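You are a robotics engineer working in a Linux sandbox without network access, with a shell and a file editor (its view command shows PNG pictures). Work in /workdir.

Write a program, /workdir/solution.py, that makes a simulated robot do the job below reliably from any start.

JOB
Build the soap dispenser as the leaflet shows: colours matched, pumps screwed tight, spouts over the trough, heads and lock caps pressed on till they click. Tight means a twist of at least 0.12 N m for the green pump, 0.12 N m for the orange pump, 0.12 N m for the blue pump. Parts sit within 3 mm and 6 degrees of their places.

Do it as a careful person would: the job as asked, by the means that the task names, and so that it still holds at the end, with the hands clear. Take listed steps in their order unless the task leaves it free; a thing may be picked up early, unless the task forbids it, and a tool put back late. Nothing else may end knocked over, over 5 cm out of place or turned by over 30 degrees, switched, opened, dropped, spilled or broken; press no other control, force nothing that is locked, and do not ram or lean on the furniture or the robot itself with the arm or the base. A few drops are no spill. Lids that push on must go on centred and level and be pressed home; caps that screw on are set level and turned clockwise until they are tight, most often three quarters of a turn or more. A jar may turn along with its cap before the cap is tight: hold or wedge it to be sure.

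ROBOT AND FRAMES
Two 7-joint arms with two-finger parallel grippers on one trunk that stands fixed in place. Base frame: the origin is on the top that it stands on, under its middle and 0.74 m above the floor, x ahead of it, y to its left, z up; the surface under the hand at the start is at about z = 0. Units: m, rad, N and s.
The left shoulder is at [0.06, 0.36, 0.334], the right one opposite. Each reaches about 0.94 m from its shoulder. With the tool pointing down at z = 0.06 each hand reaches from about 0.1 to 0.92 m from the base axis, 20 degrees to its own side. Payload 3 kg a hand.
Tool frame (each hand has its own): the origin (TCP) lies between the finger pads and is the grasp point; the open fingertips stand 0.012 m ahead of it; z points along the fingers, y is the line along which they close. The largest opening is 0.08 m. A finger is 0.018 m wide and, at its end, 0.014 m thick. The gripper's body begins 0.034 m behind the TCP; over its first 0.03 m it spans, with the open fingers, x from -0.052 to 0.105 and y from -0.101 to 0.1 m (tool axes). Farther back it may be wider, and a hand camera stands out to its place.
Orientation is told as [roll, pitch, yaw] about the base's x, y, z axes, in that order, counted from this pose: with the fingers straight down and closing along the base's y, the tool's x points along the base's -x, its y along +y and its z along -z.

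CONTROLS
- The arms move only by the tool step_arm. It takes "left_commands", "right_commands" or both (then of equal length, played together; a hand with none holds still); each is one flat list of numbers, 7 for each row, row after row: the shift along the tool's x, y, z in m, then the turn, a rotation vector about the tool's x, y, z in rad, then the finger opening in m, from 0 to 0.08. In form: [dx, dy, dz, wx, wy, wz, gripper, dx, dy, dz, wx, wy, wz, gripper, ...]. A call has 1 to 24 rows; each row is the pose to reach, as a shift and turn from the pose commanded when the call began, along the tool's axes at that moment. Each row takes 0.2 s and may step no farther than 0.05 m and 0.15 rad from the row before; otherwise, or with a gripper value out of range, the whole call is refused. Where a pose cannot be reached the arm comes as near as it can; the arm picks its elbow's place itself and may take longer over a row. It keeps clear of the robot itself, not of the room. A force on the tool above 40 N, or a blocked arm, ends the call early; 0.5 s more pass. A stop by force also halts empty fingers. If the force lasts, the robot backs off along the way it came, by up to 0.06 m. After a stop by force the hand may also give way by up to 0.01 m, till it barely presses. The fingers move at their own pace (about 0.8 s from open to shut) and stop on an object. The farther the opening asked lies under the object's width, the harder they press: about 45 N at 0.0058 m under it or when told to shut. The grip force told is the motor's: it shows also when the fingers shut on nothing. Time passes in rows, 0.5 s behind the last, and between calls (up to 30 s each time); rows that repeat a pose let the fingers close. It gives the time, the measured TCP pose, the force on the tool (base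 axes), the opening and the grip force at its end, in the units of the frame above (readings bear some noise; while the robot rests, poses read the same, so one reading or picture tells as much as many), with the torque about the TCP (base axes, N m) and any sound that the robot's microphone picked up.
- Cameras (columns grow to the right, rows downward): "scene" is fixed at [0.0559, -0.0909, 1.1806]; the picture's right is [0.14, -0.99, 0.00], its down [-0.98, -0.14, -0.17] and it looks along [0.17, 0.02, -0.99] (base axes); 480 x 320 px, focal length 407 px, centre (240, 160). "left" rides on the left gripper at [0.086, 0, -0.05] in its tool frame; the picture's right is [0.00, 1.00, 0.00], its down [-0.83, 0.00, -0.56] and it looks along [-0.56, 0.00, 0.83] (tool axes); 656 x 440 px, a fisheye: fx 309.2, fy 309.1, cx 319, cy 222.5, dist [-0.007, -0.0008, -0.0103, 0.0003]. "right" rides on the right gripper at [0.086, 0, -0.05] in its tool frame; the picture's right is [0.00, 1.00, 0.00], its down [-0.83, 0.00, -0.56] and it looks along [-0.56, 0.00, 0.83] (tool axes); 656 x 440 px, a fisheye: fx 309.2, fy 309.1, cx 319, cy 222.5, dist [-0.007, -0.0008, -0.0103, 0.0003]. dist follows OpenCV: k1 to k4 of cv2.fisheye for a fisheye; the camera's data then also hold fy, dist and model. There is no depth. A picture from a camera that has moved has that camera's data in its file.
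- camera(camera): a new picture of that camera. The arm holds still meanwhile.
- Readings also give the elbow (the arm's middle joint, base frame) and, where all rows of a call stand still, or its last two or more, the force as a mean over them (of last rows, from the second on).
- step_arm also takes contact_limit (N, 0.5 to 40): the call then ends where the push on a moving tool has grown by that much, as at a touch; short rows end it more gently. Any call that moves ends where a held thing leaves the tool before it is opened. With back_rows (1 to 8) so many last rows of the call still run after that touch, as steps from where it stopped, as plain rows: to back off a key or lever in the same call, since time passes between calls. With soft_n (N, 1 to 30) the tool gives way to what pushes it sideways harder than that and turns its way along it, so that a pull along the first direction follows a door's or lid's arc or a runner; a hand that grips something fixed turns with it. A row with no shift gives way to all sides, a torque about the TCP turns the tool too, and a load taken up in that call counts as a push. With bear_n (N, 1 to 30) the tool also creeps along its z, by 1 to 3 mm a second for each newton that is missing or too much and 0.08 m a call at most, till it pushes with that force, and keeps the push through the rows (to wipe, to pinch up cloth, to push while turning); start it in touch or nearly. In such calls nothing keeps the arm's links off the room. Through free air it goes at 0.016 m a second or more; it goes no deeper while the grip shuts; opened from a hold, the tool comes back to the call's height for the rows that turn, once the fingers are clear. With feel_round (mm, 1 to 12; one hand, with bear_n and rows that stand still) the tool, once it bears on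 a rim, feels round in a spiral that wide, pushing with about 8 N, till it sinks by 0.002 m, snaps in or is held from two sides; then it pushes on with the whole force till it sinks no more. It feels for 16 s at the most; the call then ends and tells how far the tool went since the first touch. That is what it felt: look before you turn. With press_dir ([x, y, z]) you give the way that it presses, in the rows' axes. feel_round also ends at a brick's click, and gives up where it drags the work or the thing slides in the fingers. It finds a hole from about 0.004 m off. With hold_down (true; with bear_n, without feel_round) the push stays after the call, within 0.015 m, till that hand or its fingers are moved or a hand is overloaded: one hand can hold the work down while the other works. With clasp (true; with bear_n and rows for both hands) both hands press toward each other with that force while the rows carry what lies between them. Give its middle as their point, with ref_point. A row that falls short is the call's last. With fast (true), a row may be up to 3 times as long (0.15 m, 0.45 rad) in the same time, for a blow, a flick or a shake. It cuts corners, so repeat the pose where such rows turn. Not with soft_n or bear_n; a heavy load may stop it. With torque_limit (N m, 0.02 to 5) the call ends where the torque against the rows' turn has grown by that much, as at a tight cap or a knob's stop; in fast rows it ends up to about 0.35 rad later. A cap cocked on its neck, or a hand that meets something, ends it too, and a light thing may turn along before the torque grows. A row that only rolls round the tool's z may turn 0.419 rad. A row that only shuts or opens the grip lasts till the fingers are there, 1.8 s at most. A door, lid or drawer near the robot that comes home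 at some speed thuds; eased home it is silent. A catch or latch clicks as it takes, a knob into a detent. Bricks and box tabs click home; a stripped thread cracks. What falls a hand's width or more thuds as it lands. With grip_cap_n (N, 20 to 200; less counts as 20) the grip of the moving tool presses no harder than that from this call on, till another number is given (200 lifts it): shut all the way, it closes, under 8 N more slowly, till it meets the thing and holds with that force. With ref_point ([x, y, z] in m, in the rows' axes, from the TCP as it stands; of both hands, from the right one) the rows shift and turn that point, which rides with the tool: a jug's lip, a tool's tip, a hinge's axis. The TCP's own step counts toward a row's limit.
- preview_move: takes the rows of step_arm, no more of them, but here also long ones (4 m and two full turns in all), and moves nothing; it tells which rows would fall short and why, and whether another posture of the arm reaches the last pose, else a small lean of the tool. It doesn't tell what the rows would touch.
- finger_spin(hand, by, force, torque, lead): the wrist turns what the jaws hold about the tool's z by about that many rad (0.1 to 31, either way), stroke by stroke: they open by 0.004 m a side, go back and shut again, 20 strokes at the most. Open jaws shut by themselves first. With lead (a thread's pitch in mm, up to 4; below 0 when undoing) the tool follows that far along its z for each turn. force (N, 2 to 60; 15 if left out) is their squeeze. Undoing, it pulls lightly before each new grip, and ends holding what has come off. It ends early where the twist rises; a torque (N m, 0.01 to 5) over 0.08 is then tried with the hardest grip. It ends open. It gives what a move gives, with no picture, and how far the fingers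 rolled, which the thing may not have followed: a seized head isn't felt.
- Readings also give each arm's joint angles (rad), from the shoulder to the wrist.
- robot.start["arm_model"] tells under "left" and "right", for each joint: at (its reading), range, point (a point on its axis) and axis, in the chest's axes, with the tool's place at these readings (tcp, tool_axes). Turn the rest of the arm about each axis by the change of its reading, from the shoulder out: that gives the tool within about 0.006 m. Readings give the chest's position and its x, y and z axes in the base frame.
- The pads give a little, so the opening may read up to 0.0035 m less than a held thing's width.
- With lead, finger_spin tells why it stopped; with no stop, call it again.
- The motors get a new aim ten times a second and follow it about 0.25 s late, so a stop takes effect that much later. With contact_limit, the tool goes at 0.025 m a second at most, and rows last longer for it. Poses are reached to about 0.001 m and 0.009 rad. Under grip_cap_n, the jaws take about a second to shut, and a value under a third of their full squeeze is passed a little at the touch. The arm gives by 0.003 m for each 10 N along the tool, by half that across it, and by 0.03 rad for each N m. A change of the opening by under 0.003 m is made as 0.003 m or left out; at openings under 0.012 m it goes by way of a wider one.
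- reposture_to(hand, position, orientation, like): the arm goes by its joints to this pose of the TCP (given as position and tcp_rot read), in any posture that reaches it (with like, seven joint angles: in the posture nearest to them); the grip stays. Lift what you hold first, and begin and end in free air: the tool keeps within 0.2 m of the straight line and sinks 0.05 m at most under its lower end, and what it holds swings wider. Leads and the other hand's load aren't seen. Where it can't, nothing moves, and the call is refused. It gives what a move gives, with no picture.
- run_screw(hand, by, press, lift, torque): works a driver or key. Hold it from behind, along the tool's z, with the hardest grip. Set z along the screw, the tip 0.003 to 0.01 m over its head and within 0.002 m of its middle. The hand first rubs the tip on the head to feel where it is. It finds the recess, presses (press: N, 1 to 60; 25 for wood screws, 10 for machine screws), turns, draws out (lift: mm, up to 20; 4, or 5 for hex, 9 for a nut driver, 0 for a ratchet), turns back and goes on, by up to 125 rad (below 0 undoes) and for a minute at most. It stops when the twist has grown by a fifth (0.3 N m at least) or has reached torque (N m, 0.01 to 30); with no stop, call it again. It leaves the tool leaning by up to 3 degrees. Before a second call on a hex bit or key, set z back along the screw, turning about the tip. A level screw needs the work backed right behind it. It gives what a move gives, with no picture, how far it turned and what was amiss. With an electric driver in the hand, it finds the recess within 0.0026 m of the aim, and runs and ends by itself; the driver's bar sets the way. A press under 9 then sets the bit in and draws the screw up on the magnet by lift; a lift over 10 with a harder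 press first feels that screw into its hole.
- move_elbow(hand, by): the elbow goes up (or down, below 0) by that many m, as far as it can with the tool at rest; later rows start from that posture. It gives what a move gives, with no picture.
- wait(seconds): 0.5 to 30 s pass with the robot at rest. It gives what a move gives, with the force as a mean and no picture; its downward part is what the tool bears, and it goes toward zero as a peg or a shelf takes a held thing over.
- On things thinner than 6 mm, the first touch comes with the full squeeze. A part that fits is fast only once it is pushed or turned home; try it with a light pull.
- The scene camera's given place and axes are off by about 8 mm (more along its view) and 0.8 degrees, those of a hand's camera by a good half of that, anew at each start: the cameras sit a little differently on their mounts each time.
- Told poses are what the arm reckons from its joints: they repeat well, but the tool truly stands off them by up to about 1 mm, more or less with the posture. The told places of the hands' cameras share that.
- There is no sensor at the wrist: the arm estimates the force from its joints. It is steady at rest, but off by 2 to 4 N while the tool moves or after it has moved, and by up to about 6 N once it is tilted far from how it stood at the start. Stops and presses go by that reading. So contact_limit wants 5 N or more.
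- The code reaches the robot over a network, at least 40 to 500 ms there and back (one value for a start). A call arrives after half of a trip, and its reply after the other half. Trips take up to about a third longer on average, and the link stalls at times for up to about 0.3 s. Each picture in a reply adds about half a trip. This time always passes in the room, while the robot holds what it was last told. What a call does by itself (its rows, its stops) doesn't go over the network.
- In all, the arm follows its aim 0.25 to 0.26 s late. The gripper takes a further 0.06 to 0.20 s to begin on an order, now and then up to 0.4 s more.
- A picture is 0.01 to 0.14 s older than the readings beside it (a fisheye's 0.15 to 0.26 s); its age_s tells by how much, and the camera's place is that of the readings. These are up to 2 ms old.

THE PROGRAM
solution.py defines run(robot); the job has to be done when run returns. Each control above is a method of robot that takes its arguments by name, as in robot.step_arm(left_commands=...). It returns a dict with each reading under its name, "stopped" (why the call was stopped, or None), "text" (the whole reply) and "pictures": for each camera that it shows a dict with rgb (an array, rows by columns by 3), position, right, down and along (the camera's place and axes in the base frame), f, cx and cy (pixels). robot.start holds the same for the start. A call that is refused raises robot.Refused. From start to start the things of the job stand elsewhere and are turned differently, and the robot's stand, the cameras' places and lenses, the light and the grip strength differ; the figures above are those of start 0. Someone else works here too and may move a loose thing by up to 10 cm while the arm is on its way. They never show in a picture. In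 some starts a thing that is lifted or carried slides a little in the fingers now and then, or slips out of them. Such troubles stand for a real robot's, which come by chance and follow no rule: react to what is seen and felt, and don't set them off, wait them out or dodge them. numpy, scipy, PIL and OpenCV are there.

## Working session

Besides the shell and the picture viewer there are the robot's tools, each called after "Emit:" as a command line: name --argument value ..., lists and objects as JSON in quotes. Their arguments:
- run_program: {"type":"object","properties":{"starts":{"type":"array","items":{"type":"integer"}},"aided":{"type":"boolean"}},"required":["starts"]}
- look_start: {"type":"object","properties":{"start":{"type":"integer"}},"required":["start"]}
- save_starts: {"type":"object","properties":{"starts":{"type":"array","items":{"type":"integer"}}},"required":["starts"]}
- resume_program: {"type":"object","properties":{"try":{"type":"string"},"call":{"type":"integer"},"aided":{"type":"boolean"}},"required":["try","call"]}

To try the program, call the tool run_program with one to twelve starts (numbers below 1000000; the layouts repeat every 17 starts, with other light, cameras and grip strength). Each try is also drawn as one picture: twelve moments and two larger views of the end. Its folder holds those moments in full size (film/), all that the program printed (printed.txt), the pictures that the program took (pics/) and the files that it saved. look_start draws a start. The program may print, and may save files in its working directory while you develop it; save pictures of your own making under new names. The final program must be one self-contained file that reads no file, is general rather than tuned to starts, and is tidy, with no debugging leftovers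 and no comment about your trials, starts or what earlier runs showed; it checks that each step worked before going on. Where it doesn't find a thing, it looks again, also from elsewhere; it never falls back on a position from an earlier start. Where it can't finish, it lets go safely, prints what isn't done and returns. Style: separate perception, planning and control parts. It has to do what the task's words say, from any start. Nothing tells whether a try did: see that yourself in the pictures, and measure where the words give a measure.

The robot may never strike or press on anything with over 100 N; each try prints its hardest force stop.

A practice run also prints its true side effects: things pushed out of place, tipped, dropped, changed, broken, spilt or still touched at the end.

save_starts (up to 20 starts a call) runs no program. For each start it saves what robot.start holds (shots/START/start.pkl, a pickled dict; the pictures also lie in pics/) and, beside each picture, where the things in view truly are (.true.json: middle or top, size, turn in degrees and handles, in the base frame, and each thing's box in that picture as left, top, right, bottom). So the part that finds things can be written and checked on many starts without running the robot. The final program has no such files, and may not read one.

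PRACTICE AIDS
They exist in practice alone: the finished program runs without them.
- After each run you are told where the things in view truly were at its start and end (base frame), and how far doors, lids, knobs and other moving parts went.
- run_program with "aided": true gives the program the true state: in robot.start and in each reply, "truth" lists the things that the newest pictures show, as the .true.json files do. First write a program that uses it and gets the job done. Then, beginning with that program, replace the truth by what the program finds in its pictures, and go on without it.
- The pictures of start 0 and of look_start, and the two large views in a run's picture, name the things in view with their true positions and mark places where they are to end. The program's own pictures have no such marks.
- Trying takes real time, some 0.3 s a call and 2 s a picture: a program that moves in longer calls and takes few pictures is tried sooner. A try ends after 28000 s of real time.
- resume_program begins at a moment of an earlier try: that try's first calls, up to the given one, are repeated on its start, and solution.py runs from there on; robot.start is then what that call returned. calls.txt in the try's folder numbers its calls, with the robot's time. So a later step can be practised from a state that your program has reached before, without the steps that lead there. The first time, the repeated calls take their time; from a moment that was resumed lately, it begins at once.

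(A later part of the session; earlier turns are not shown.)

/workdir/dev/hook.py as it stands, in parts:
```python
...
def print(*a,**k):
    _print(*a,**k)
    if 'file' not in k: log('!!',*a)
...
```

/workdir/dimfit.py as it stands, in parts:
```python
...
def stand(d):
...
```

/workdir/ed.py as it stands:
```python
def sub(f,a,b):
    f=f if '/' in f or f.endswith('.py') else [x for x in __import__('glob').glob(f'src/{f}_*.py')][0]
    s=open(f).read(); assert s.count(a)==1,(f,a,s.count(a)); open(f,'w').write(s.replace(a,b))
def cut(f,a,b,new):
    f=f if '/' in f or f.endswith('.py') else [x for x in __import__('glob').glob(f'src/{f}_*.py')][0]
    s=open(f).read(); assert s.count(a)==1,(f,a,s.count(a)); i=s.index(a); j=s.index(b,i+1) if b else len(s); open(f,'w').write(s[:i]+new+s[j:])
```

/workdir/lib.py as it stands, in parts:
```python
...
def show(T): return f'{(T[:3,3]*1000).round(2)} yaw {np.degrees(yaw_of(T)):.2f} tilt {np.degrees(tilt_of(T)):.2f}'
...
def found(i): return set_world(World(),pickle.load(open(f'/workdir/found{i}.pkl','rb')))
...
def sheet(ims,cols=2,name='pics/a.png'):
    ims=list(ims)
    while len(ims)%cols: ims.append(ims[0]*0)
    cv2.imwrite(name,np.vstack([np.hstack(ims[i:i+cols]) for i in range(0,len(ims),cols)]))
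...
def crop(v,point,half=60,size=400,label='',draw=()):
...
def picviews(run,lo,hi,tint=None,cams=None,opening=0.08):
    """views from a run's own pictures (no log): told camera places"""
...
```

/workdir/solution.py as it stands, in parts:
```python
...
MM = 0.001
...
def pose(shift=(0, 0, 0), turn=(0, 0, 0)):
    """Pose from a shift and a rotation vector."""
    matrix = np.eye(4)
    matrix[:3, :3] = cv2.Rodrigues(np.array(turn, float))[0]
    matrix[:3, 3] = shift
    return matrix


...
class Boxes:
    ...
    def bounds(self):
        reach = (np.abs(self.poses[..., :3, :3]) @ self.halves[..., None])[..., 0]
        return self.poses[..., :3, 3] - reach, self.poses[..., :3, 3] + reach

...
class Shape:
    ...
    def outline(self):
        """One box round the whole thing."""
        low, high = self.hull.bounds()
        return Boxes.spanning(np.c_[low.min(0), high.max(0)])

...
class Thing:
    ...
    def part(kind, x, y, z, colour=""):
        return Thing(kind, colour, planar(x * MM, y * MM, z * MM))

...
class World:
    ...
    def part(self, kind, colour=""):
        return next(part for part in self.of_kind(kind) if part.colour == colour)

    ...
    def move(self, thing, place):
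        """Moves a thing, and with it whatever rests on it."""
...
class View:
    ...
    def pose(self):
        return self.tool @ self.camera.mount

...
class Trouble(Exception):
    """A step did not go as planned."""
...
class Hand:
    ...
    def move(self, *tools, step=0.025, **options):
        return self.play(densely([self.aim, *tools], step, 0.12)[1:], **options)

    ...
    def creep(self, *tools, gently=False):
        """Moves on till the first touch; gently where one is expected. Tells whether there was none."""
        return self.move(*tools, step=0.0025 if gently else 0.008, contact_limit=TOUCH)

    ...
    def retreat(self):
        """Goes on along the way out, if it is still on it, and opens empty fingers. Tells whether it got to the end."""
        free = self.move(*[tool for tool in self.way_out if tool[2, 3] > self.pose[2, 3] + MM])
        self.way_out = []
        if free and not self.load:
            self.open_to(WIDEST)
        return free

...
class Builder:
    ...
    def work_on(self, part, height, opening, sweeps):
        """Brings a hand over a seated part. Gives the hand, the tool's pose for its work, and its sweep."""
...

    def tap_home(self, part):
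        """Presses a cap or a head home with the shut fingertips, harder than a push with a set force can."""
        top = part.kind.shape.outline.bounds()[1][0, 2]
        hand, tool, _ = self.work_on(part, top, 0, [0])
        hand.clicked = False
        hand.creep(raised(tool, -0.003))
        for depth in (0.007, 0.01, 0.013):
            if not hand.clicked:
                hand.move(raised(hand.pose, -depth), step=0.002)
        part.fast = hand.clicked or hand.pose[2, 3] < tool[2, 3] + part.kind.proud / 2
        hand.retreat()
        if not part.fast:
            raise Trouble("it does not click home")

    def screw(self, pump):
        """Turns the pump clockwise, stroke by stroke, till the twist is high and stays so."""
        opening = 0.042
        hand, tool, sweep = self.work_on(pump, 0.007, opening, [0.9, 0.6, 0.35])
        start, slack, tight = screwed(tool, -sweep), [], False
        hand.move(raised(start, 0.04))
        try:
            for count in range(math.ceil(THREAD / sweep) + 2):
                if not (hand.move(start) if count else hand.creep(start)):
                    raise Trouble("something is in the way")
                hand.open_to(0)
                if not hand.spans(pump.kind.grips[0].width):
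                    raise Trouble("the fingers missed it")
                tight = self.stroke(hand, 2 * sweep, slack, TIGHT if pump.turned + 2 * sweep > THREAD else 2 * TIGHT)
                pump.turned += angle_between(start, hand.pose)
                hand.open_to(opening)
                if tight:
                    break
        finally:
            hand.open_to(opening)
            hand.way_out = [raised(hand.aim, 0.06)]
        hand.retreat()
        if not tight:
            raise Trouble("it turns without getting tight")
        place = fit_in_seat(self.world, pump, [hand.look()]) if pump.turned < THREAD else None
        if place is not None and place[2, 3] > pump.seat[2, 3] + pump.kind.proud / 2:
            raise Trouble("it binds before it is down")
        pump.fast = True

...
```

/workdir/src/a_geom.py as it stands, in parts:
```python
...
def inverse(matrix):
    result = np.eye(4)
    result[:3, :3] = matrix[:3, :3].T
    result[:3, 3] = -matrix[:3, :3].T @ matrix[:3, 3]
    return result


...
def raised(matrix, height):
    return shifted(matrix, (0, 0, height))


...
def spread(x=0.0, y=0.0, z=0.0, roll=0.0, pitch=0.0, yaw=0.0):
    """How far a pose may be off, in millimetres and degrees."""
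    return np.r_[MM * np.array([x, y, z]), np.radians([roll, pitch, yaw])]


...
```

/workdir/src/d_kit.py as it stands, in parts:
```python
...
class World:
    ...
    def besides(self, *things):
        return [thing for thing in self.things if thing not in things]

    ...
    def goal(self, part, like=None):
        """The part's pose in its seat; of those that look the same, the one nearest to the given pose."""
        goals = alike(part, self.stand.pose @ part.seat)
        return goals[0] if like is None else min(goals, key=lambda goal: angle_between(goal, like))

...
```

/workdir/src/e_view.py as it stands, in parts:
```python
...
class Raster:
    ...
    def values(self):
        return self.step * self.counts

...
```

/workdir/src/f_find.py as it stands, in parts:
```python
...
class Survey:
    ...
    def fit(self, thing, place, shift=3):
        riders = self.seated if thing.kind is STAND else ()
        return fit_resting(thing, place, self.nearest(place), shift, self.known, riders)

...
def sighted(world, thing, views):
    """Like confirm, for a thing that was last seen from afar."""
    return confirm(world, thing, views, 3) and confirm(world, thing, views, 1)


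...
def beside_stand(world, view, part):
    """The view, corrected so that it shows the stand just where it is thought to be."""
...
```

```bash
cd /workdir; for f in $(grep -l "== .* tap" runs/*/log.txt); do echo "#### $f"; grep -v " fit v\|hand v\|stand True\|miss \[" $f | grep -B9 -A4 "== .* tap" | cut -c1-125 | grep -v "took\|True T\[" ; done | tail -150
```

```text
== t=971.7 cpu=118 take green pump right grip#0 0.0+0.2+0.1 
--
     t=1612.6 z=152.6 F=[ 0.8 -0.1  1. ] Tz=0.07 w=0.0225  stopped in row 4 (right hand): the force on the tool changed by as
   touch [-0.4 0.4 10.5|-0.0 0.2 -0.3]
     t=1617.8 z=147.3 F=[0.2 0.4 2.8] Tz=0.09 w=0.0223  stopped in row 5 (right hand): it sank and bears again, or is held fr
     feel: clock: 1617.8 left_position: [0.3813, 0.3602, 0.6554] left_tcp_rot: [-0.004, 0.002, 0.001] left_contact_force: [0.
   seated [-1.5 -1.1 4.3|0.3 1.0 -0.2] fast=False
== t=1629.8 tap blue pump head
     t=1639.4 z=165.2 F=[ 0.8 -0.3  1.2] Tz=-0.11 w=0.0  stopped in row 8 (right hand): the force on the tool changed by as m
!! blue pump head: it does not click home
   ** v137 blue pump head [0.328 0.16  0.138] -> [0.329 0.16  0.14 ] yaw -93.0->-93.0 tilt 0
locate 6 12 doubt [] moved []
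== t=1697.2 tap blue pump head
     t=1711.4 z=162.1 F=[0.8 2.  1.6] Tz=0.01 w=0.0  stopped in row 8 (right hand): the force on the tool changed by as much 
     t=1715.1 z=158.3 F=[-1.6 -5.  17.4] Tz=-0.02 w=0.0 snap  
!! blue pump head: it does not click home
   ** v150 blue pump head [0.329 0.16  0.14 ] -> [0.329 0.16  0.136] yaw -93.0->-93.0 tilt 0
locate 7 12 doubt [] moved []
== t=1770.7 tap blue pump head
     t=1784.2 z=158.2 F=[0.5 0.4 0.7] Tz=0.01 w=0.0  stopped in row 8 (right hand): the force on the tool changed by as much 
!! the dispenser is built
#### runs/037_start58/log.txt
   seated [0.6 -0.5 0.1|-0.1 -0.1 0.2] fast=True
== t=904.3 cpu=141 take lock cap left grip#0 0.0+0.5+0.1 
     t=952.1 z=114.4 F=[0.7 0.8 1. ] Tz=0.02 w=0.0181  stopped in row 5 (left hand): the force on the tool changed by as much
   touch [-0.7 0.5 1.5|-0.3 0.2 0.1] short=0
   seated [-1.8 1.1 -3.1|0.0 0.4 -0.0] fast=False
   inseat v115 lock cap True [-0.1 0.2 0.3|-1.0 1.6 0.0] 0.89/134 T[-1.2, 0.3, 0.5] yaw0.0 tilt0/0
== t=969.1 tap lock cap
   inseat v116 lock cap True [-0.7 0.2 1.1|0.0 0.5 -0.0] 0.87/139 T[-1.3, -0.0, 0.5] yaw0.0 tilt0/0
     t=978.9 z=130.6 F=[0.  0.6 1.6] Tz=0.08 w=0.0 snap stopped in row 8 (left hand): the force on the tool changed by as muc
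== t=982.3 cpu=144 take green pump right grip#0 0.0+0.2+0.2 
#### runs/037_start62/log.txt
   seated [0.4 0.1 -0.3|0.2 -0.4 0.3] fast=True
== t=1826.9 cpu=305 take lock cap left grip#0 0.0+0.1+0.1 
     t=1867.7 z=114.4 F=[-0.1  1.3  0.2] Tz=-0.06 w=0.018  stopped in row 5 (left hand): the force on the tool changed by as 
   touch [0.2 0.0 1.4|-0.1 0.1 -0.0] short=0
   seated [2.4 -0.1 -2.8|0.1 -0.6 -0.0] fast=False
   inseat v225 lock cap True [0.0 -0.3 1.8|0.6 0.8 0.0] 0.89/132 T[0.2, -0.4, 0.5] yaw0.0 tilt0/0
== t=1884.0 tap lock cap
   inseat v226 lock cap True [0.1 -0.4 1.4|0.2 0.9 0.0] 0.86/140 T[-0.0, -0.5, 0.5] yaw0.0 tilt0/0
     t=1893.4 z=131.1 F=[1.2 0.5 1.6] Tz=0.03 w=0.0  stopped in row 8 (left hand): the force on the tool changed by as much a
     t=1897.7 z=129.9 F=[-3.5 12.2 26.9] Tz=0.04 w=0.0 snap 
== t=1901.2 cpu=308 take green pump right grip#1 0.3+0.4+0.1 
#### runs/038_start64/log.txt
== t=1180.5 cpu=250 take lock cap right grip#0 0.0+0.5+0.1 
     t=1212.0 z=122.7 F=[-0.7  0.3  2.6] Tz=0.05 w=0.018  stopped in row 5 (right hand): the force on the tool changed by as 
   touch [0.9 -0.2 8.7|0.1 -0.2 -0.1] short=0
     t=1218.1 z=115.0 F=[-1.7 -2.1  5.6] Tz=-0.02 w=0.018  stopped in row 5 (right hand): it sank and bears again, or is held
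   seated [-0.1 -0.5 -3.8|0.3 -0.5 -0.0] fast=False
   inseat v150 lock cap True [0.3 -0.3 -0.2|1.1 -2.1 0.0] 0.88/122 T[-1.8, -1.0, 0.5] yaw0.0 tilt0/0
== t=1231.3 tap lock cap
   inseat v151 lock cap True [-0.8 -0.3 1.8|-0.3 -0.3 0.0] 0.81/139 T[-0.6, -0.3, 0.5] yaw0.0 tilt0/0
     t=1239.4 z=130.9 F=[-0.5 -0.3  3.4] Tz=-0.02 w=0.0  stopped in row 8 (right hand): the force on the tool changed by as m
     t=1242.8 z=129.6 F=[-7.3 -9.9 32.1] Tz=0.11 w=0.0 snap 
== t=1245.7 cpu=254 take green pump right grip#1 0.3+0.5+0.1 
#### runs/038_start68/log.txt
== t=902.1 cpu=161 take lock cap left grip#0 0.0+0.7+0.1 
     t=937.9 z=121.7 F=[-0.1  0.3  1.3] Tz=-0.14 w=0.0183  stopped in row 5 (left hand): the force on the tool changed by as 
   touch [-0.0 0.2 8.2|0.2 0.1 0.1] short=0
     t=940.2 z=114.8 F=[1.1 1.6 0.4] Tz=-0.08 w=0.0183  stopped in row 5 (left hand): it sank and bears again, or is held fro
   seated [-2.2 0.5 -3.5|0.1 0.5 -0.0] fast=False
   inseat v118 lock cap True [-0.2 0.4 0.3|-0.9 1.7 0.0] 0.90/132 T[-1.1, -0.4, 0.5] yaw0.0 tilt0/0
== t=953.9 tap lock cap
   inseat v119 lock cap True [0.1 -0.0 1.2|-0.4 -0.3 0.0] 0.91/140 T[-0.6, -0.6, 0.5] yaw0.0 tilt0/0
     t=962.4 z=130.8 F=[ 1.  -0.6  0.7] Tz=-0.18 w=0.0  stopped in row 8 (left hand): the force on the tool changed by as muc
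     t=966.0 z=129.6 F=[-2.3 10.5 24.3] Tz=-0.13 w=0.0 snap 
== t=968.9 cpu=165 take green pump right grip#1 0.3+0.2+0.1 
#### runs/038_start70/log.txt
== t=785.1 cpu=133 take lock cap right grip#0 0.0+0.6+0.2 
     t=835.5 z=120.7 F=[-0.6  0.   0.2] Tz=0.03 w=0.0182  stopped in row 6 (right hand): the force on the tool changed by as 
   touch [0.2 -0.0 7.4|0.2 0.2 0.0] short=0
     t=841.3 z=114.3 F=[-0.4  1.2  0.5] Tz=0.00 w=0.0182  stopped in row 5 (right hand): it sank and bears again, or is held 
   seated [0.4 -1.0 -2.7|-0.5 -0.9 0.2] fast=False
   inseat v95 lock cap True [0.4 -0.9 0.2|-1.2 1.1 -0.0] 0.86/134 T[0.0, -0.4, 0.5] yaw0.0 tilt0/0
== t=856.6 tap lock cap
   inseat v96 lock cap True [0.4 -0.4 -0.7|-1.3 1.4 0.0] 0.88/125 T[-0.2, -0.4, 0.5] yaw0.0 tilt0/0
     t=865.5 z=130.8 F=[1.3 0.3 0.9] Tz=0.03 w=0.0  stopped in row 8 (right hand): the force on the tool changed by as much a
     t=869.7 z=129.6 F=[-7.2 -9.5 30.5] Tz=-0.04 w=0.0 snap 
== t=872.9 cpu=137 take lock cap left grip#0 0.0+0.2+0.1 
#### runs/040_start83/log.txt
   INJECT lock cap [354.2 -72.6 155.0|-0.0 -0.2 -11.1]
!! lock cap: the lock cap has slipped out of the fingers
== t=1787.9 recover False
locate 9 18 doubt [] moved ['lock cap[354.5 -72.6 98.8|-0.0 -0.0 -101.2]']
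   recovered t=1872.6 cpu=304
== t=1872.6 tap lock cap
   inseat v243 lock cap [-0.0 -0.7 2.8|0.1 0.7 0.0] T[1.3, 0.2, -2.2] yaw0.0 tilt0/1
     t=1906.5 z=131.1 F=[ 2.7 -1.6  1.5] Tz=-0.05 w=0.0  stopped in row 8 (left hand): the force on the tool changed by as mu
     t=1910.2 z=129.9 F=[-3.9  9.1 29.6] Tz=0.07 w=0.0 snap 
== t=1913.2 cpu=307 take lock cap left grip#4 0.6+0.3+0.1 
#### runs/042_start85/log.txt
   seated [-0.5 -1.1 0.2|-0.1 0.1 -0.1] fast=True
== t=1086.6 cpu=234 take lock cap left grip#0 0.0+0.7+0.1 
     t=1121.7 z=114.5 F=[-2.  -0.3 -0.4] Tz=-0.02 w=0.0182  stopped in row 8 (left hand): the force on the tool changed by as
   touch [-0.6 0.4 1.5|0.2 -0.0 -0.0] short=0
   seated [-1.5 1.1 -2.7|0.4 0.4 -0.0] fast=False
   inseat v153 lock cap [0.0 0.2 1.3|-0.8 2.5 0.0] T[-1.4, -0.3, -0.8] yaw0.0 tilt0/3
== t=1135.0 tap lock cap
   inseat v154 lock cap [0.3 0.0 0.9|-0.9 0.5 -0.0] T[-0.6, -0.6, -0.4] yaw0.0 tilt0/1
     t=1143.4 z=131.1 F=[-2.5 -1.   0.7] Tz=-0.05 w=0.0  stopped in row 8 (left hand): the force on the tool changed by as mu
     t=1146.8 z=130.1 F=[-6.  10.7 26.5] Tz=-0.03 w=0.0 snap 
== t=1149.6 cpu=237 take green pump right grip#1 0.3+0.2+0.1 
#### runs/042_start92/log.txt
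   seated [-0.6 -0.5 0.1|0.3 0.1 -0.0] fast=True
== t=1093.3 cpu=159 take lock cap left grip#0 0.0+0.5+0.1 
     t=1130.4 z=114.9 F=[0.7 0.9 1.7] Tz=0.00 w=0.0182  stopped in row 7 (left hand): the force on the tool changed by as muc
   touch [-0.5 0.7 0.9|0.1 0.0 0.2] short=0
   seated [-2.3 1.0 -3.6|0.1 0.5 0.1] fast=False
   inseat v135 lock cap [0.3 0.2 1.0|-2.2 2.3 -0.0] T[-2.2, 0.8, -0.6] yaw0.0 tilt0/3
== t=1144.6 tap lock cap
   inseat v136 lock cap [-0.9 1.4 2.5|-0.9 0.5 -0.0] T[-0.3, -0.8, -2.0] yaw0.0 tilt0/1
     t=1153.9 z=131.0 F=[0.1 0.8 2.1] Tz=0.02 w=0.0  stopped in row 8 (left hand): the force on the tool changed by as much a
     t=1157.6 z=130.0 F=[-6.3 12.2 26.8] Tz=0.06 w=0.0 snap 
== t=1160.6 cpu=164 take green pump right grip#0 0.0+0.2+0.1 
#### runs/047_start98/log.txt
   inseat v183 lock bar [0.1 -0.1 -0.8|0.3 0.0 0.1] T[-0.2, -0.7, 0.3] yaw0.3 tilt0/0
== t=1588.8 cpu=214 take lock cap right grip#0 0.0+0.4+0.1 
     t=1628.3 z=115.1 F=[ 0.2 -0.2  0.9] Tz=0.02 w=0.0182  stopped in row 8 (right hand): the force on the tool changed by as
   touch [-0.3 0.7 1.3|-0.1 0.1 0.1] short=0
   seated [1.4 0.9 -3.8|0.1 -0.2 0.0] fast=False
   inseat v188 lock cap [-0.0 0.1 2.9|0.1 0.0 0.0] T[0.3, 0.2, -2.4] yaw0.0 tilt0/0
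== t=1644.8 tap lock cap
   inseat v189 lock cap [0.3 -0.4 3.2|-0.7 -0.1 -0.0] T[0.2, 0.4, -2.7] yaw0.0 tilt0/1
     t=1654.5 z=130.7 F=[0.9 0.5 3.6] Tz=-0.07 w=0.0  stopped in row 8 (right hand): the force on the tool changed by as much
== t=1662.1 cpu=218 take lock cap right grip#5 0.9+0.5+0.1 
#### runs/049_start119/log.txt
   seated [0.8 -0.3 0.2|-0.1 0.5 -0.2] fast=True
== t=888.4 cpu=176 take lock cap left grip#0 0.0+0.7+0.1 
     t=927.1 z=114.7 F=[-0.6 -1.5  2.6] Tz=0.11 w=0.0182  stopped in row 8 (left hand): the force on the tool changed by as m
   touch [-0.1 0.6 1.7|-0.1 -0.0 0.1] short=0
   seated [-1.6 0.8 -3.7|-0.0 0.3 0.1] fast=False
   inseat v107 lock cap [0.1 0.7 2.1|-1.0 1.3 0.0] T[-0.2, -0.1, -1.6] yaw0.0 tilt0/2
== t=940.5 tap lock cap
   inseat v108 lock cap [-0.2 1.4 2.7|-1.0 1.4 -0.0] T[-1.7, -0.8, -2.3] yaw0.0 tilt0/2
     t=949.5 z=130.1 F=[-0.2 -1.2  3.7] Tz=0.11 w=0.0  stopped in row 8 (left hand): the force on the tool changed by as much
     t=953.1 z=129.0 F=[-5.3 10.7 28.7] Tz=0.13 w=0.0 snap 
== t=956.1 cpu=180 take green pump right grip#1 0.3+0.2+0.1 
#### runs/049_start121/log.txt
   seated [0.3 0.4 -0.6|0.0 -0.4 0.2] fast=True
== t=840.9 cpu=148 take lock cap left grip#0 0.0+0.4+0.1 
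     t=884.2 z=114.4 F=[1.  0.8 0.6] Tz=0.30 w=0.0183  stopped in row 8 (left hand): the force on the tool changed by as much
   touch [0.4 0.0 1.1|-0.3 0.1 0.2] short=0
   seated [2.1 -0.2 -2.9|-0.1 -0.4 0.2] fast=False
   inseat v107 lock cap [-0.3 -0.0 2.9|0.3 0.1 0.0] T[-195.8, 112.3, -4.2] yaw0.0 tilt0/0
== t=897.8 tap lock cap
   inseat v108 lock cap [0.0 -0.0 2.4|0.9 0.2 0.0] T[-195.8, 113.4, -5.2] yaw0.0 tilt0/1
     t=906.2 z=130.9 F=[-0.8  0.2  1.9] Tz=0.26 w=0.0  stopped in row 8 (left hand): the force on the tool changed by as much
     t=909.7 z=129.9 F=[-5.6 11.5 27.3] Tz=0.21 w=0.0 snap 
== t=912.5 cpu=153 take green pump right grip#3 0.6+0.2+0.1 
```

```bash
cd /workdir; ls runs/054_start137/pics | grep png | tail -12; grep -n "def picviews" -A22 lib.py; grep -n "def crop\|def sheet" -A8 lib.py; sed -n 513,521p src/f_find.py
```

```text
883_right.png
887_right.png
896_right.png
899_right.png
905_right.png
910_right.png
965_right.png
969_right.png
976_right.png
979_right.png
988_right.png
993_right.png
132:def picviews(run,lo,hi,tint=None,cams=None,opening=0.08):
133-    """views from a run's own pictures (no log): told camera places"""
134-    import json
135-    M=np.eye(4); M[:3,:3]=Rotation.from_matrix(np.c_[(0,1,0),(-0.8267,0,-0.5627),(-0.5627,0,0.8267)]).as_matrix(); M[:3,3]=(0.086,0,-0.05)
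136-    cams={} if cams is None else cams; V={}
137-    for f in sorted(glob.glob(f'{run}/pics/*.png'),key=lambda f:int(os.path.basename(f).split('_')[0])):
138-        n,side=os.path.basename(f)[:-4].split('_'); n=int(n)
139-        if lo<=n<=hi and side!='scene':
140-            p=json.load(open(f[:-3]+'json')); p['rgb']=cv2.imread(f)[...,::-1].copy()
141-            v=View(p,told(p)@inverse(M),opening,cams.setdefault(side,Camera(M,None)),BASEBALLS); v.rgb=p['rgb']; v.n=n; v.side=side
142-            if v.camera.table_tint is None: v.camera.table_tint=mode_tint(v)
143-            V[n]=v
144-    return V
91:def sheet(ims,cols=2,name='pics/a.png'):
92-    ims=list(ims)
93-    while len(ims)%cols: ims.append(ims[0]*0)
94-    cv2.imwrite(name,np.vstack([np.hstack(ims[i:i+cols]) for i in range(0,len(ims),cols)]))
95-def orthoview(v,c,half,z,px=500):
96-    g=np.linspace(half,-half,px); P=np.stack([c[0]+g[:,None]+0*g,c[1]+g[None,:]+0*g[:,None],z+0*g[:,None]+0*g],-1)
97-    im=cv2.remap(v.rgb,v.project(P).astype(np.float32),None,cv2.INTER_CUBIC); im=(255*(im/255.)**0.8).astype(np.uint8)[...,::-1].copy()
98-    for a in np.arange(-1,1,0.05):
99-        for ax in (0,1):
--
123:def crop(v,point,half=60,size=400,label='',draw=()):
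124-    c=v.project(np.array([point]))[0]; sc=size/(2*half)
125-    M=np.array([[-sc,0,size/2+sc*c[0]],[0,-sc,size/2+sc*c[1]]])
126-    im=cv2.warpAffine(v.rgb,M,(size,size),flags=cv2.INTER_CUBIC); im=(255*(im/255.)**0.7).astype(np.uint8)[...,::-1].copy()
127-    for pts,col in draw:
128-        for q in v.project(pts)@M[:,:2].T+M[:,2]: cv2.circle(im,(int(q[0]*16),int(q[1]*16)),12,col,-1,cv2.LINE_AA,4)
129-    cv2.putText(im,label,(3,14),0,0.5,(0,255,255)); return im
130-
131-
    return np.average(leans, weights=np.maximum(colour - 0.85 * colour.max(), 0))


def turn_in_seat(world, part, views):
    """How a seated plate leans or a head is swivelled, as a turn about the seat's axes; None if it is not seen."""
    place = fit_in_seat(world, part, views)
    if place is not None and part.kind is PLATE:
        return np.array([lean_in_slot(world, part, views), 0, 0])
    return None if place is None else np.array([0, 0, yaw_of(inverse(world.goal(part)) @ place)])
```

```bash
cd /workdir; cat > t160.py <<'EOF'
from lib import *
V=picviews('runs/054_start137',1095,1130)
print(list(V))
sheet([crop(v,(0.275,0.267,0.135),half=70,size=480,label=str(n)) for n,v in V.items()],3)
EOF
python t160.py
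```

```text
[1097, 1105, 1108, 1118, 1123]
```

View /workdir/pics/a.png

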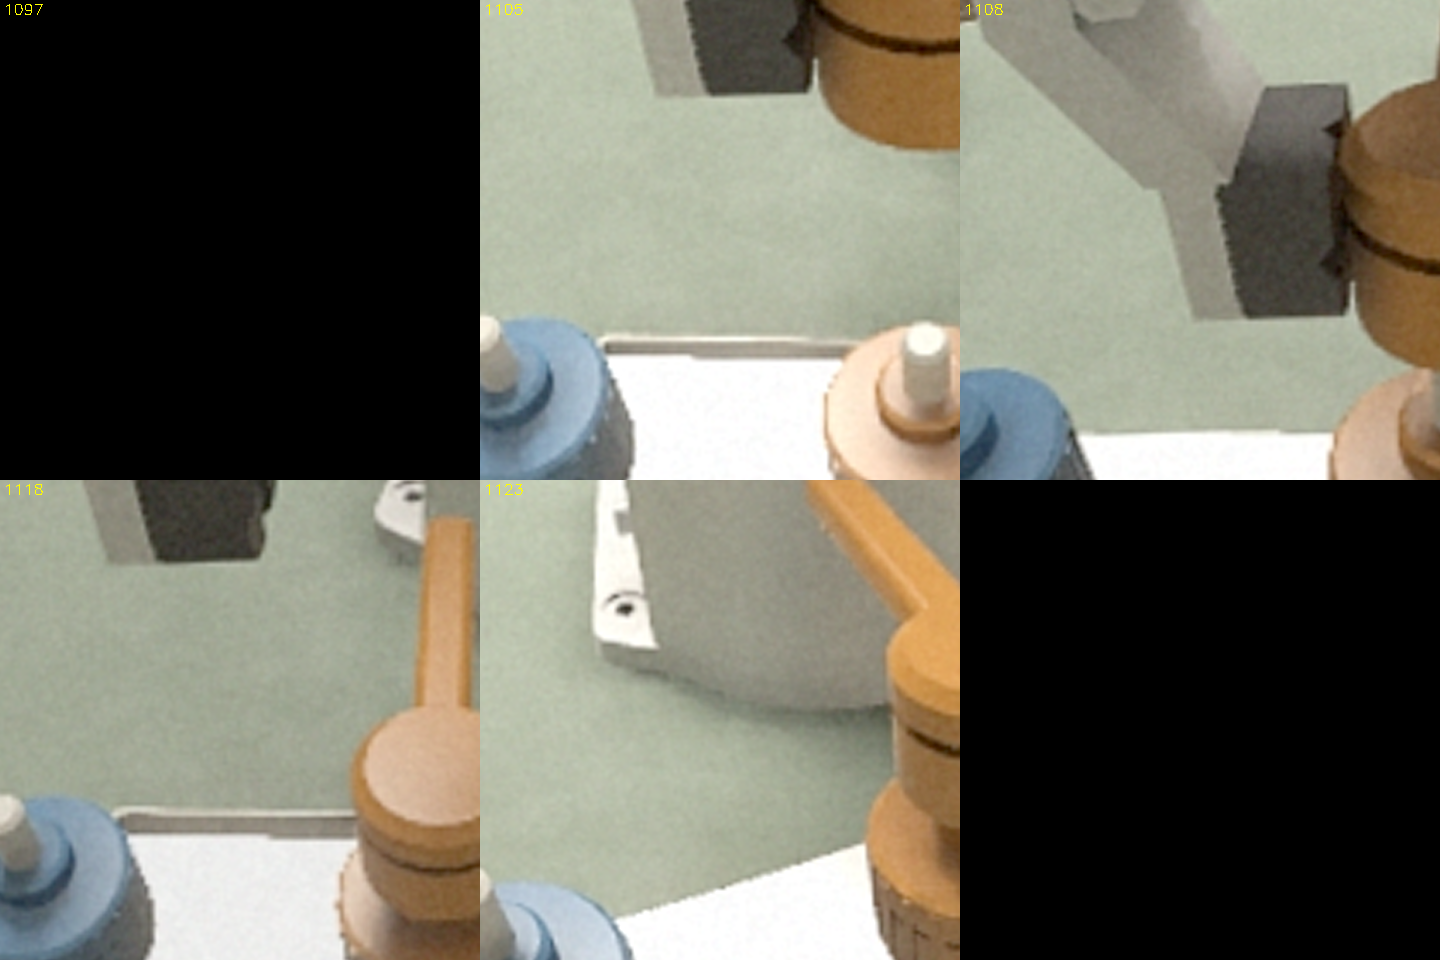

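```bash
cd /workdir; cat > t160.py <<'EOF'
from lib import *
V=picviews('runs/054_start137',1130,2000)
print(list(V))
L=list(V.items())[-9:]
sheet([crop(v,(0.275,0.25,0.13),half=75,size=420,label=str(n)) for n,v in L],3)
EOF
python t160.py
```

```text
[1132, 1136, 1143, 1146, 1152, 1156, 1168, 1174, 1177, 1181, 1185, 1189]
```

View /workdir/pics/a.png

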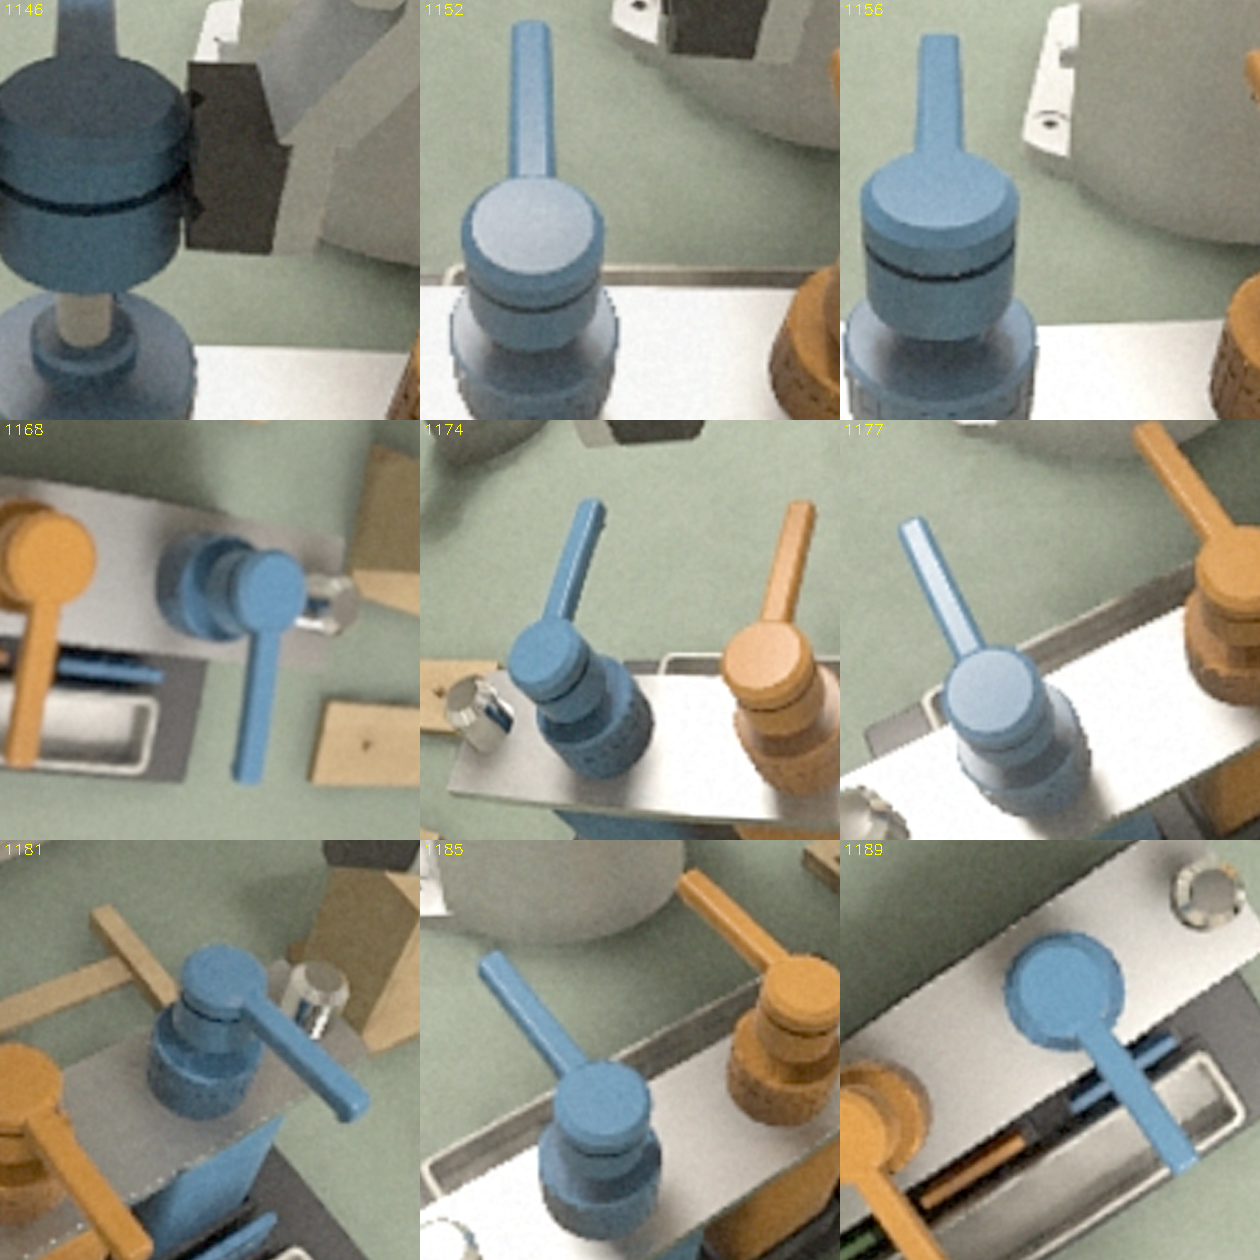

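```bash
cd /workdir; cat > t161.py <<'EOF'
from lib import *
V=picviews('runs/054_start137',1160,2000)
w=found(1)
for p in w.parts: p.pose,p.on=w.goal(p),w.stand
print(show(w.stand.pose))
views=list(V.values())
print(sighted(w,w.stand,views[-2:]))
vs=[beside_stand(w,v,w.parts[15]) for v in views]
for k in (13,14,15,8,9):
    p=w.parts[k]
    for z0 in (0,0.003):
        f=fit(p,raised(w.goal(p),z0),vs,spread(1,1,3,5,5,5 if k>12 else 0.1),w.besides(p))
        print(p,show(inverse(w.goal(p))@f.pose),round(f.support,2),f.count)
EOF
python t161.py
```

```text
[260.95 299.9    0.84] yaw -90.06 tilt 0.00
True
green pump head [-0.25 -0.12 -1.87] yaw 0.56 tilt 0.90 0.67 1137
green pump head [-0.31 -0.11 -1.85] yaw 0.50 tilt 0.73 0.67 1135
orange pump head [ 0.56 -0.29 -1.94] yaw 0.38 tilt 3.06 0.64 1144
orange pump head [ 0.49 -0.28 -1.9 ] yaw 0.39 tilt 2.93 0.64 1145
blue pump head [-0.63 -1.19 -1.4 ] yaw 1.28 tilt 6.30 0.7 1154
blue pump head [-0.62 -1.18 -1.39] yaw 1.23 tilt 6.28 0.69 1156
lock cap [ 0.73 -0.19  1.26] yaw -0.00 tilt 0.22 0.82 725
lock cap [ 0.74 -0.18  1.28] yaw -0.00 tilt 0.26 0.83 725
lock cap [ 0.32 -0.05  0.77] yaw -0.01 tilt 1.20 0.72 755
lock cap [ 0.31 -0.11  0.87] yaw -0.01 tilt 1.14 0.72 754
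```

```bash
cd /workdir; cat > e3.py <<'EOF'
from ed import *
cut('j','    def tap_home(','    def screw(','''    def tap_home(self, part):
        """Presses a cap or a head with the shut fingertips, ever harder, till it clicks.

        One that is down and does not give under the hardest push has clicked before.
        """
        top = part.kind.shape.outline.bounds()[1][0, 2]
        hand, tool, _ = self.work_on(part, top, 0, [0])
        hand.clicked = False
        hand.creep(raised(tool, -0.005))
        down = hand.pose[2, 3] < tool[2, 3] + 2.5 * MM
        for depth in (7, 10, 13, 16, 19, 22):
            if hand.clicked or not hand.move(raised(hand.pose, -depth * MM), step=0.002):
                break
        part.fast = hand.clicked or (down and bool(hand.stopped))
        hand.retreat()
        if not part.fast:
            raise Trouble("it does not click home")

''')
EOF
python e3.py; python unused.py; ./mk.sh; cat mk.sh; python -c "import solution"; awk 'length>120' solution.py | head
```

```text
unused run 3023
undefined set()
{100: 311, 110: 166, 120: 0, 125: 0, 130: 0, 135: 0} 3032
#!/bin/sh
# usage: mk.sh [dev files...]
cd /workdir; { for f in src/*.py; do cat $f; printf '\n\n'; done; for f in "$@"; do cat $f; done; } > solution.py
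```

```bash
cd /workdir; for f in $(grep -l " pop" runs/04[4-9]*/log.txt runs/05*/log.txt); do echo "### $f"; grep -v " fit v\|hand v\|stand True\|miss \[" $f | grep -B12 -A8 " pop" | cut -c1-150; done
```

```text
### runs/049_start118/log.txt
     t=908.0 z=122.9 F=[-0.7 -1.7 -1.9] Tz=0.02 w=0.0181  stopped in row 5 (right hand): the force on the tool changed by as much as was asked; the co
   touch [0.1 0.4 8.9|-0.1 0.1 -0.2] short=0
     t=910.7 z=115.8 F=[ 0.2  0.  -2.2] Tz=0.03 w=0.0181  stopped in row 5 (right hand): it sank and bears again, or is held from two sides; the comma
     t=913.9 z=114.4 F=[-4.2 -8.8 19.7] Tz=0.04 w=0.0181 snap 
   seated [-0.7 0.4 0.4|0.0 -0.8 0.4] fast=True
== t=919.8 cpu=235 take green pump right grip#0 0.0+0.2+0.1 
       green pump True T[0.6, 0.1, 0.6] yaw0.0 tilt0/0
       green pump True T[0.6, 0.1, 0.6] yaw0.0 tilt0/0
   took True w=0.0306
       green bottle True T[0.0, -0.4, -0.2] yaw0.0 tilt0/0
     t=954.5 z=126.4 F=[ 0.6 -0.6 -2.9] Tz=0.05 w=0.0306  stopped in row 9 (right hand): the force on the tool changed by as much as was asked; the co
   touch [0.4 -0.2 12.3|-0.0 0.0 0.1] short=0
     t=972.1 z=120.7 F=[0.1 2.1 6.9] Tz=0.08 w=0.0306 pop 
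   seated [-1.0 -2.0 6.6|0.6 -0.9 -1.2] fast=False
   inseat v112 green pump [0.2 -0.4 5.4|0.2 1.0 0.0] T[-0.8, -0.2, 0.9] yaw0.0 tilt0/1
== t=978.6 screw green pump
   inseat v113 green pump [0.3 -0.5 5.7|0.5 0.7 0.0] T[-0.2, -0.7, 0.6] yaw0.0 tilt0/1
     stroke True Tz 0.09 -> 0.05 Fz 0.4 z=118.7 w=0.0312
     stroke True Tz 0.09 -> -0.03 Fz -0.3 z=118.6 w=0.0314
     stroke True Tz 0.02 -> 0.06 Fz -2.0 z=118.8 w=0.031
     stroke True Tz 0.05 -> 0.05 Fz -1.4 z=118.7 w=0.0302
### runs/049_start124/log.txt
     t=1031.1 z=116.5 F=[0.3 1.1 1.5] Tz=0.10 w=0.0178  stopped in row 7 (right hand): the force on the tool changed by as much as was asked; the comm
   touch [-0.0 0.3 0.8|0.3 -0.2 0.3] short=0
     t=1034.6 z=115.4 F=[-5.7 -4.4 23.8] Tz=0.21 w=0.0178 snap 
   seated [-0.1 0.6 -0.3|0.4 -0.1 0.1] fast=True
== t=1042.0 cpu=169 take lock cap left grip#3 0.6+0.3+0.1 
       lock cap True T[-221.3, 238.8, 98.3] yaw0.0 tilt0/0
       lock cap True T[-221.6, 238.9, 98.3] yaw0.0 tilt0/0
   took True w=0.018
     t=1082.8 z=116.7 F=[-1.3 -1.4  1.7] Tz=-0.03 w=0.018  stopped in row 8 (left hand): the force on the tool changed by as much as was asked; the co
   touch [0.5 -0.3 0.9|0.1 -0.2 0.2] short=0
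     t=1088.0 z=112.5 F=[-6.7  7.5 31.3] Tz=0.11 w=0.0184 snap 
   seated [2.0 -0.6 -3.3|-0.1 -0.9 0.2] fast=True
     t=1090.2 z=113.0 F=[-0.6 -1.5  1.7] Tz=-0.02 w=0.0292 pop 
== t=1096.0 cpu=172 take green pump right grip#1 0.3+0.3+0.2 
       green pump True T[0.9, 0.1, 0.6] yaw0.0 tilt0/0
       green pump True T[0.7, 0.3, 0.6] yaw0.0 tilt0/0
   took True w=0.0302
       green bottle True T[-0.3, -0.5, -0.2] yaw-0.7 tilt0/0
     t=1140.1 z=122.4 F=[1.3 0.8 0.1] Tz=0.14 w=0.0302  stopped in row 10 (right hand): the force on the tool changed by as much as was asked; the com
   touch [0.1 0.1 6.0|0.0 -0.1 0.1] short=0
   seated [0.1 0.1 6.0|0.0 -0.1 0.1] fast=False
```

```bash
cd /workdir; grep -c " pop" runs/*/log.txt | grep -v ":0"; grep -l "snap" runs/*/log.txt | wc -l; for f in $(grep -l " pop" runs/0[0-3]*/log.txt runs/04[0-3]*/log.txt); do echo "### $f"; grep -v " fit v\|hand v\|stand True\|miss \[\|True T\[" $f | grep -B4 -A3 " pop" | cut -c1-130; done | head -120; grep -h -o "w=[0-9.]* [a-zA-Z][a-z, ]*" runs/*/log.txt | cut -d' ' -f2- | sort | uniq -c | sort -rn | head
```

```text
runs/037_start62/log.txt:2
runs/038_start67/log.txt:1
runs/038_start74/log.txt:1
runs/049_start118/log.txt:1
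runs/049_start124/log.txt:1
58
### runs/037_start62/log.txt
     t=2610.5 z=153.3 F=[ 1.6 -0.1 -7.1] Tz=0.04 w=0.0216 snap stopped in row 3 (left hand): the force on the tool changed by as m
   touch [-0.7 -1.3 11.8|-0.0 0.2 0.0] short=0
!! orange pump head: it does not go into its seat
== t=2645.1 recover False
     t=2646.8 z=191.2 F=[-0.1  2.9 -3. ] Tz=0.03 w=0.0216 pop 
   seek True [335.5 -43.5 0.0|-0.0 -0.0 -90.3] T[-0.5, -0.5, 0.5] yaw0.3 tilt0/0
   recovered t=2661.5 cpu=340
     t=2675.6 z=162.3 F=[ 1.8  2.5 -2. ] Tz=0.16 w=0.0216  stopped in row 8 (left hand): the force on the tool changed by as much 
--
   touch [-0.7 -1.1 14.4|-0.0 -0.1 0.1] short=0
     t=2698.6 z=152.4 F=[ 0.   1.4 -2.3] Tz=0.08 w=0.0216 snap stopped in row 5 (left hand): it sank and bears again, or is held f
!! orange pump head: it does not go into its seat
== t=2716.1 recover True
     t=2717.8 z=194.1 F=[ 0.8  2.2 -2.9] Tz=0.02 w=0.0216 pop 
   seek True [335.3 -43.6 0.0|-0.0 -0.0 -90.3] T[-0.6, -0.4, 0.5] yaw0.3 tilt0/0
   REFUSED left from [-0.979, 0.56, -0.157, -1.663, 0.038, 2.22, 2.049] to [-1.299, 0.872, -0.03, -1.197, -0.024, 2.071, 0.387] ot
   REFUSED left from [-1.124, 0.717, -0.112, -1.429, 0.019, 2.145, 1.214] to [-1.299, 0.872, -0.03, -1.197, -0.024, 2.071, 0.387] 
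### runs/038_start67/log.txt
     t=1162.6 z=115.8 F=[0.4 0.5 1.2] Tz=0.09 w=0.0181  stopped in row 8 (right hand): the force on the tool changed by as much as
   touch [0.9 -0.6 1.7|-0.1 -0.2 0.3] short=0
     t=1169.2 z=111.7 F=[ 0.5 -7.5 29.5] Tz=0.18 w=0.0179 snap 
   seated [2.3 -0.8 -2.4|0.1 -0.5 0.1] fast=True
     t=1171.4 z=112.2 F=[ 0.  -1.2  0.2] Tz=0.27 w=0.029 pop 
== t=1176.6 cpu=253 take green pump right grip#0 0.0+0.2+0.1 
   took True w=0.0306
     t=1217.0 z=121.4 F=[0.3 0.3 1.9] Tz=0.09 w=0.0306  stopped in row 11 (right hand): the force on the tool changed by as much a
### runs/038_start74/log.txt
   touch [0.2 -0.5 7.6|0.1 0.2 -0.0] short=0
     t=1138.4 z=116.5 F=[0.3 0.2 4.1] Tz=0.07 w=0.0182  stopped in row 5 (left hand): it sank and bears again, or is held from two
     t=1143.8 z=111.7 F=[-7.2  3.2 27. ] Tz=0.12 w=0.0182 snap 
   seated [1.7 -0.7 -3.9|0.6 -0.6 -0.0] fast=True
     t=1145.6 z=111.8 F=[ 0.8 -0.6  2.7] Tz=0.08 w=0.0291 pop 
== t=1151.5 cpu=163 take green pump right grip#2 0.3+0.2+0.2 
   took True w=0.0302
     t=1194.9 z=128.4 F=[-0.1  0.1 -0.4] Tz=-0.03 w=0.0302  stopped in row 9 (right hand): the force on the tool changed by as muc
    239 snap 
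     26 thud stopped 
     18 snap  
     13 snap stopped in row 
      6 pop 
      4 thud  
      1 thud, thud  
      1 thud stopped in row 
      1 thud 
```

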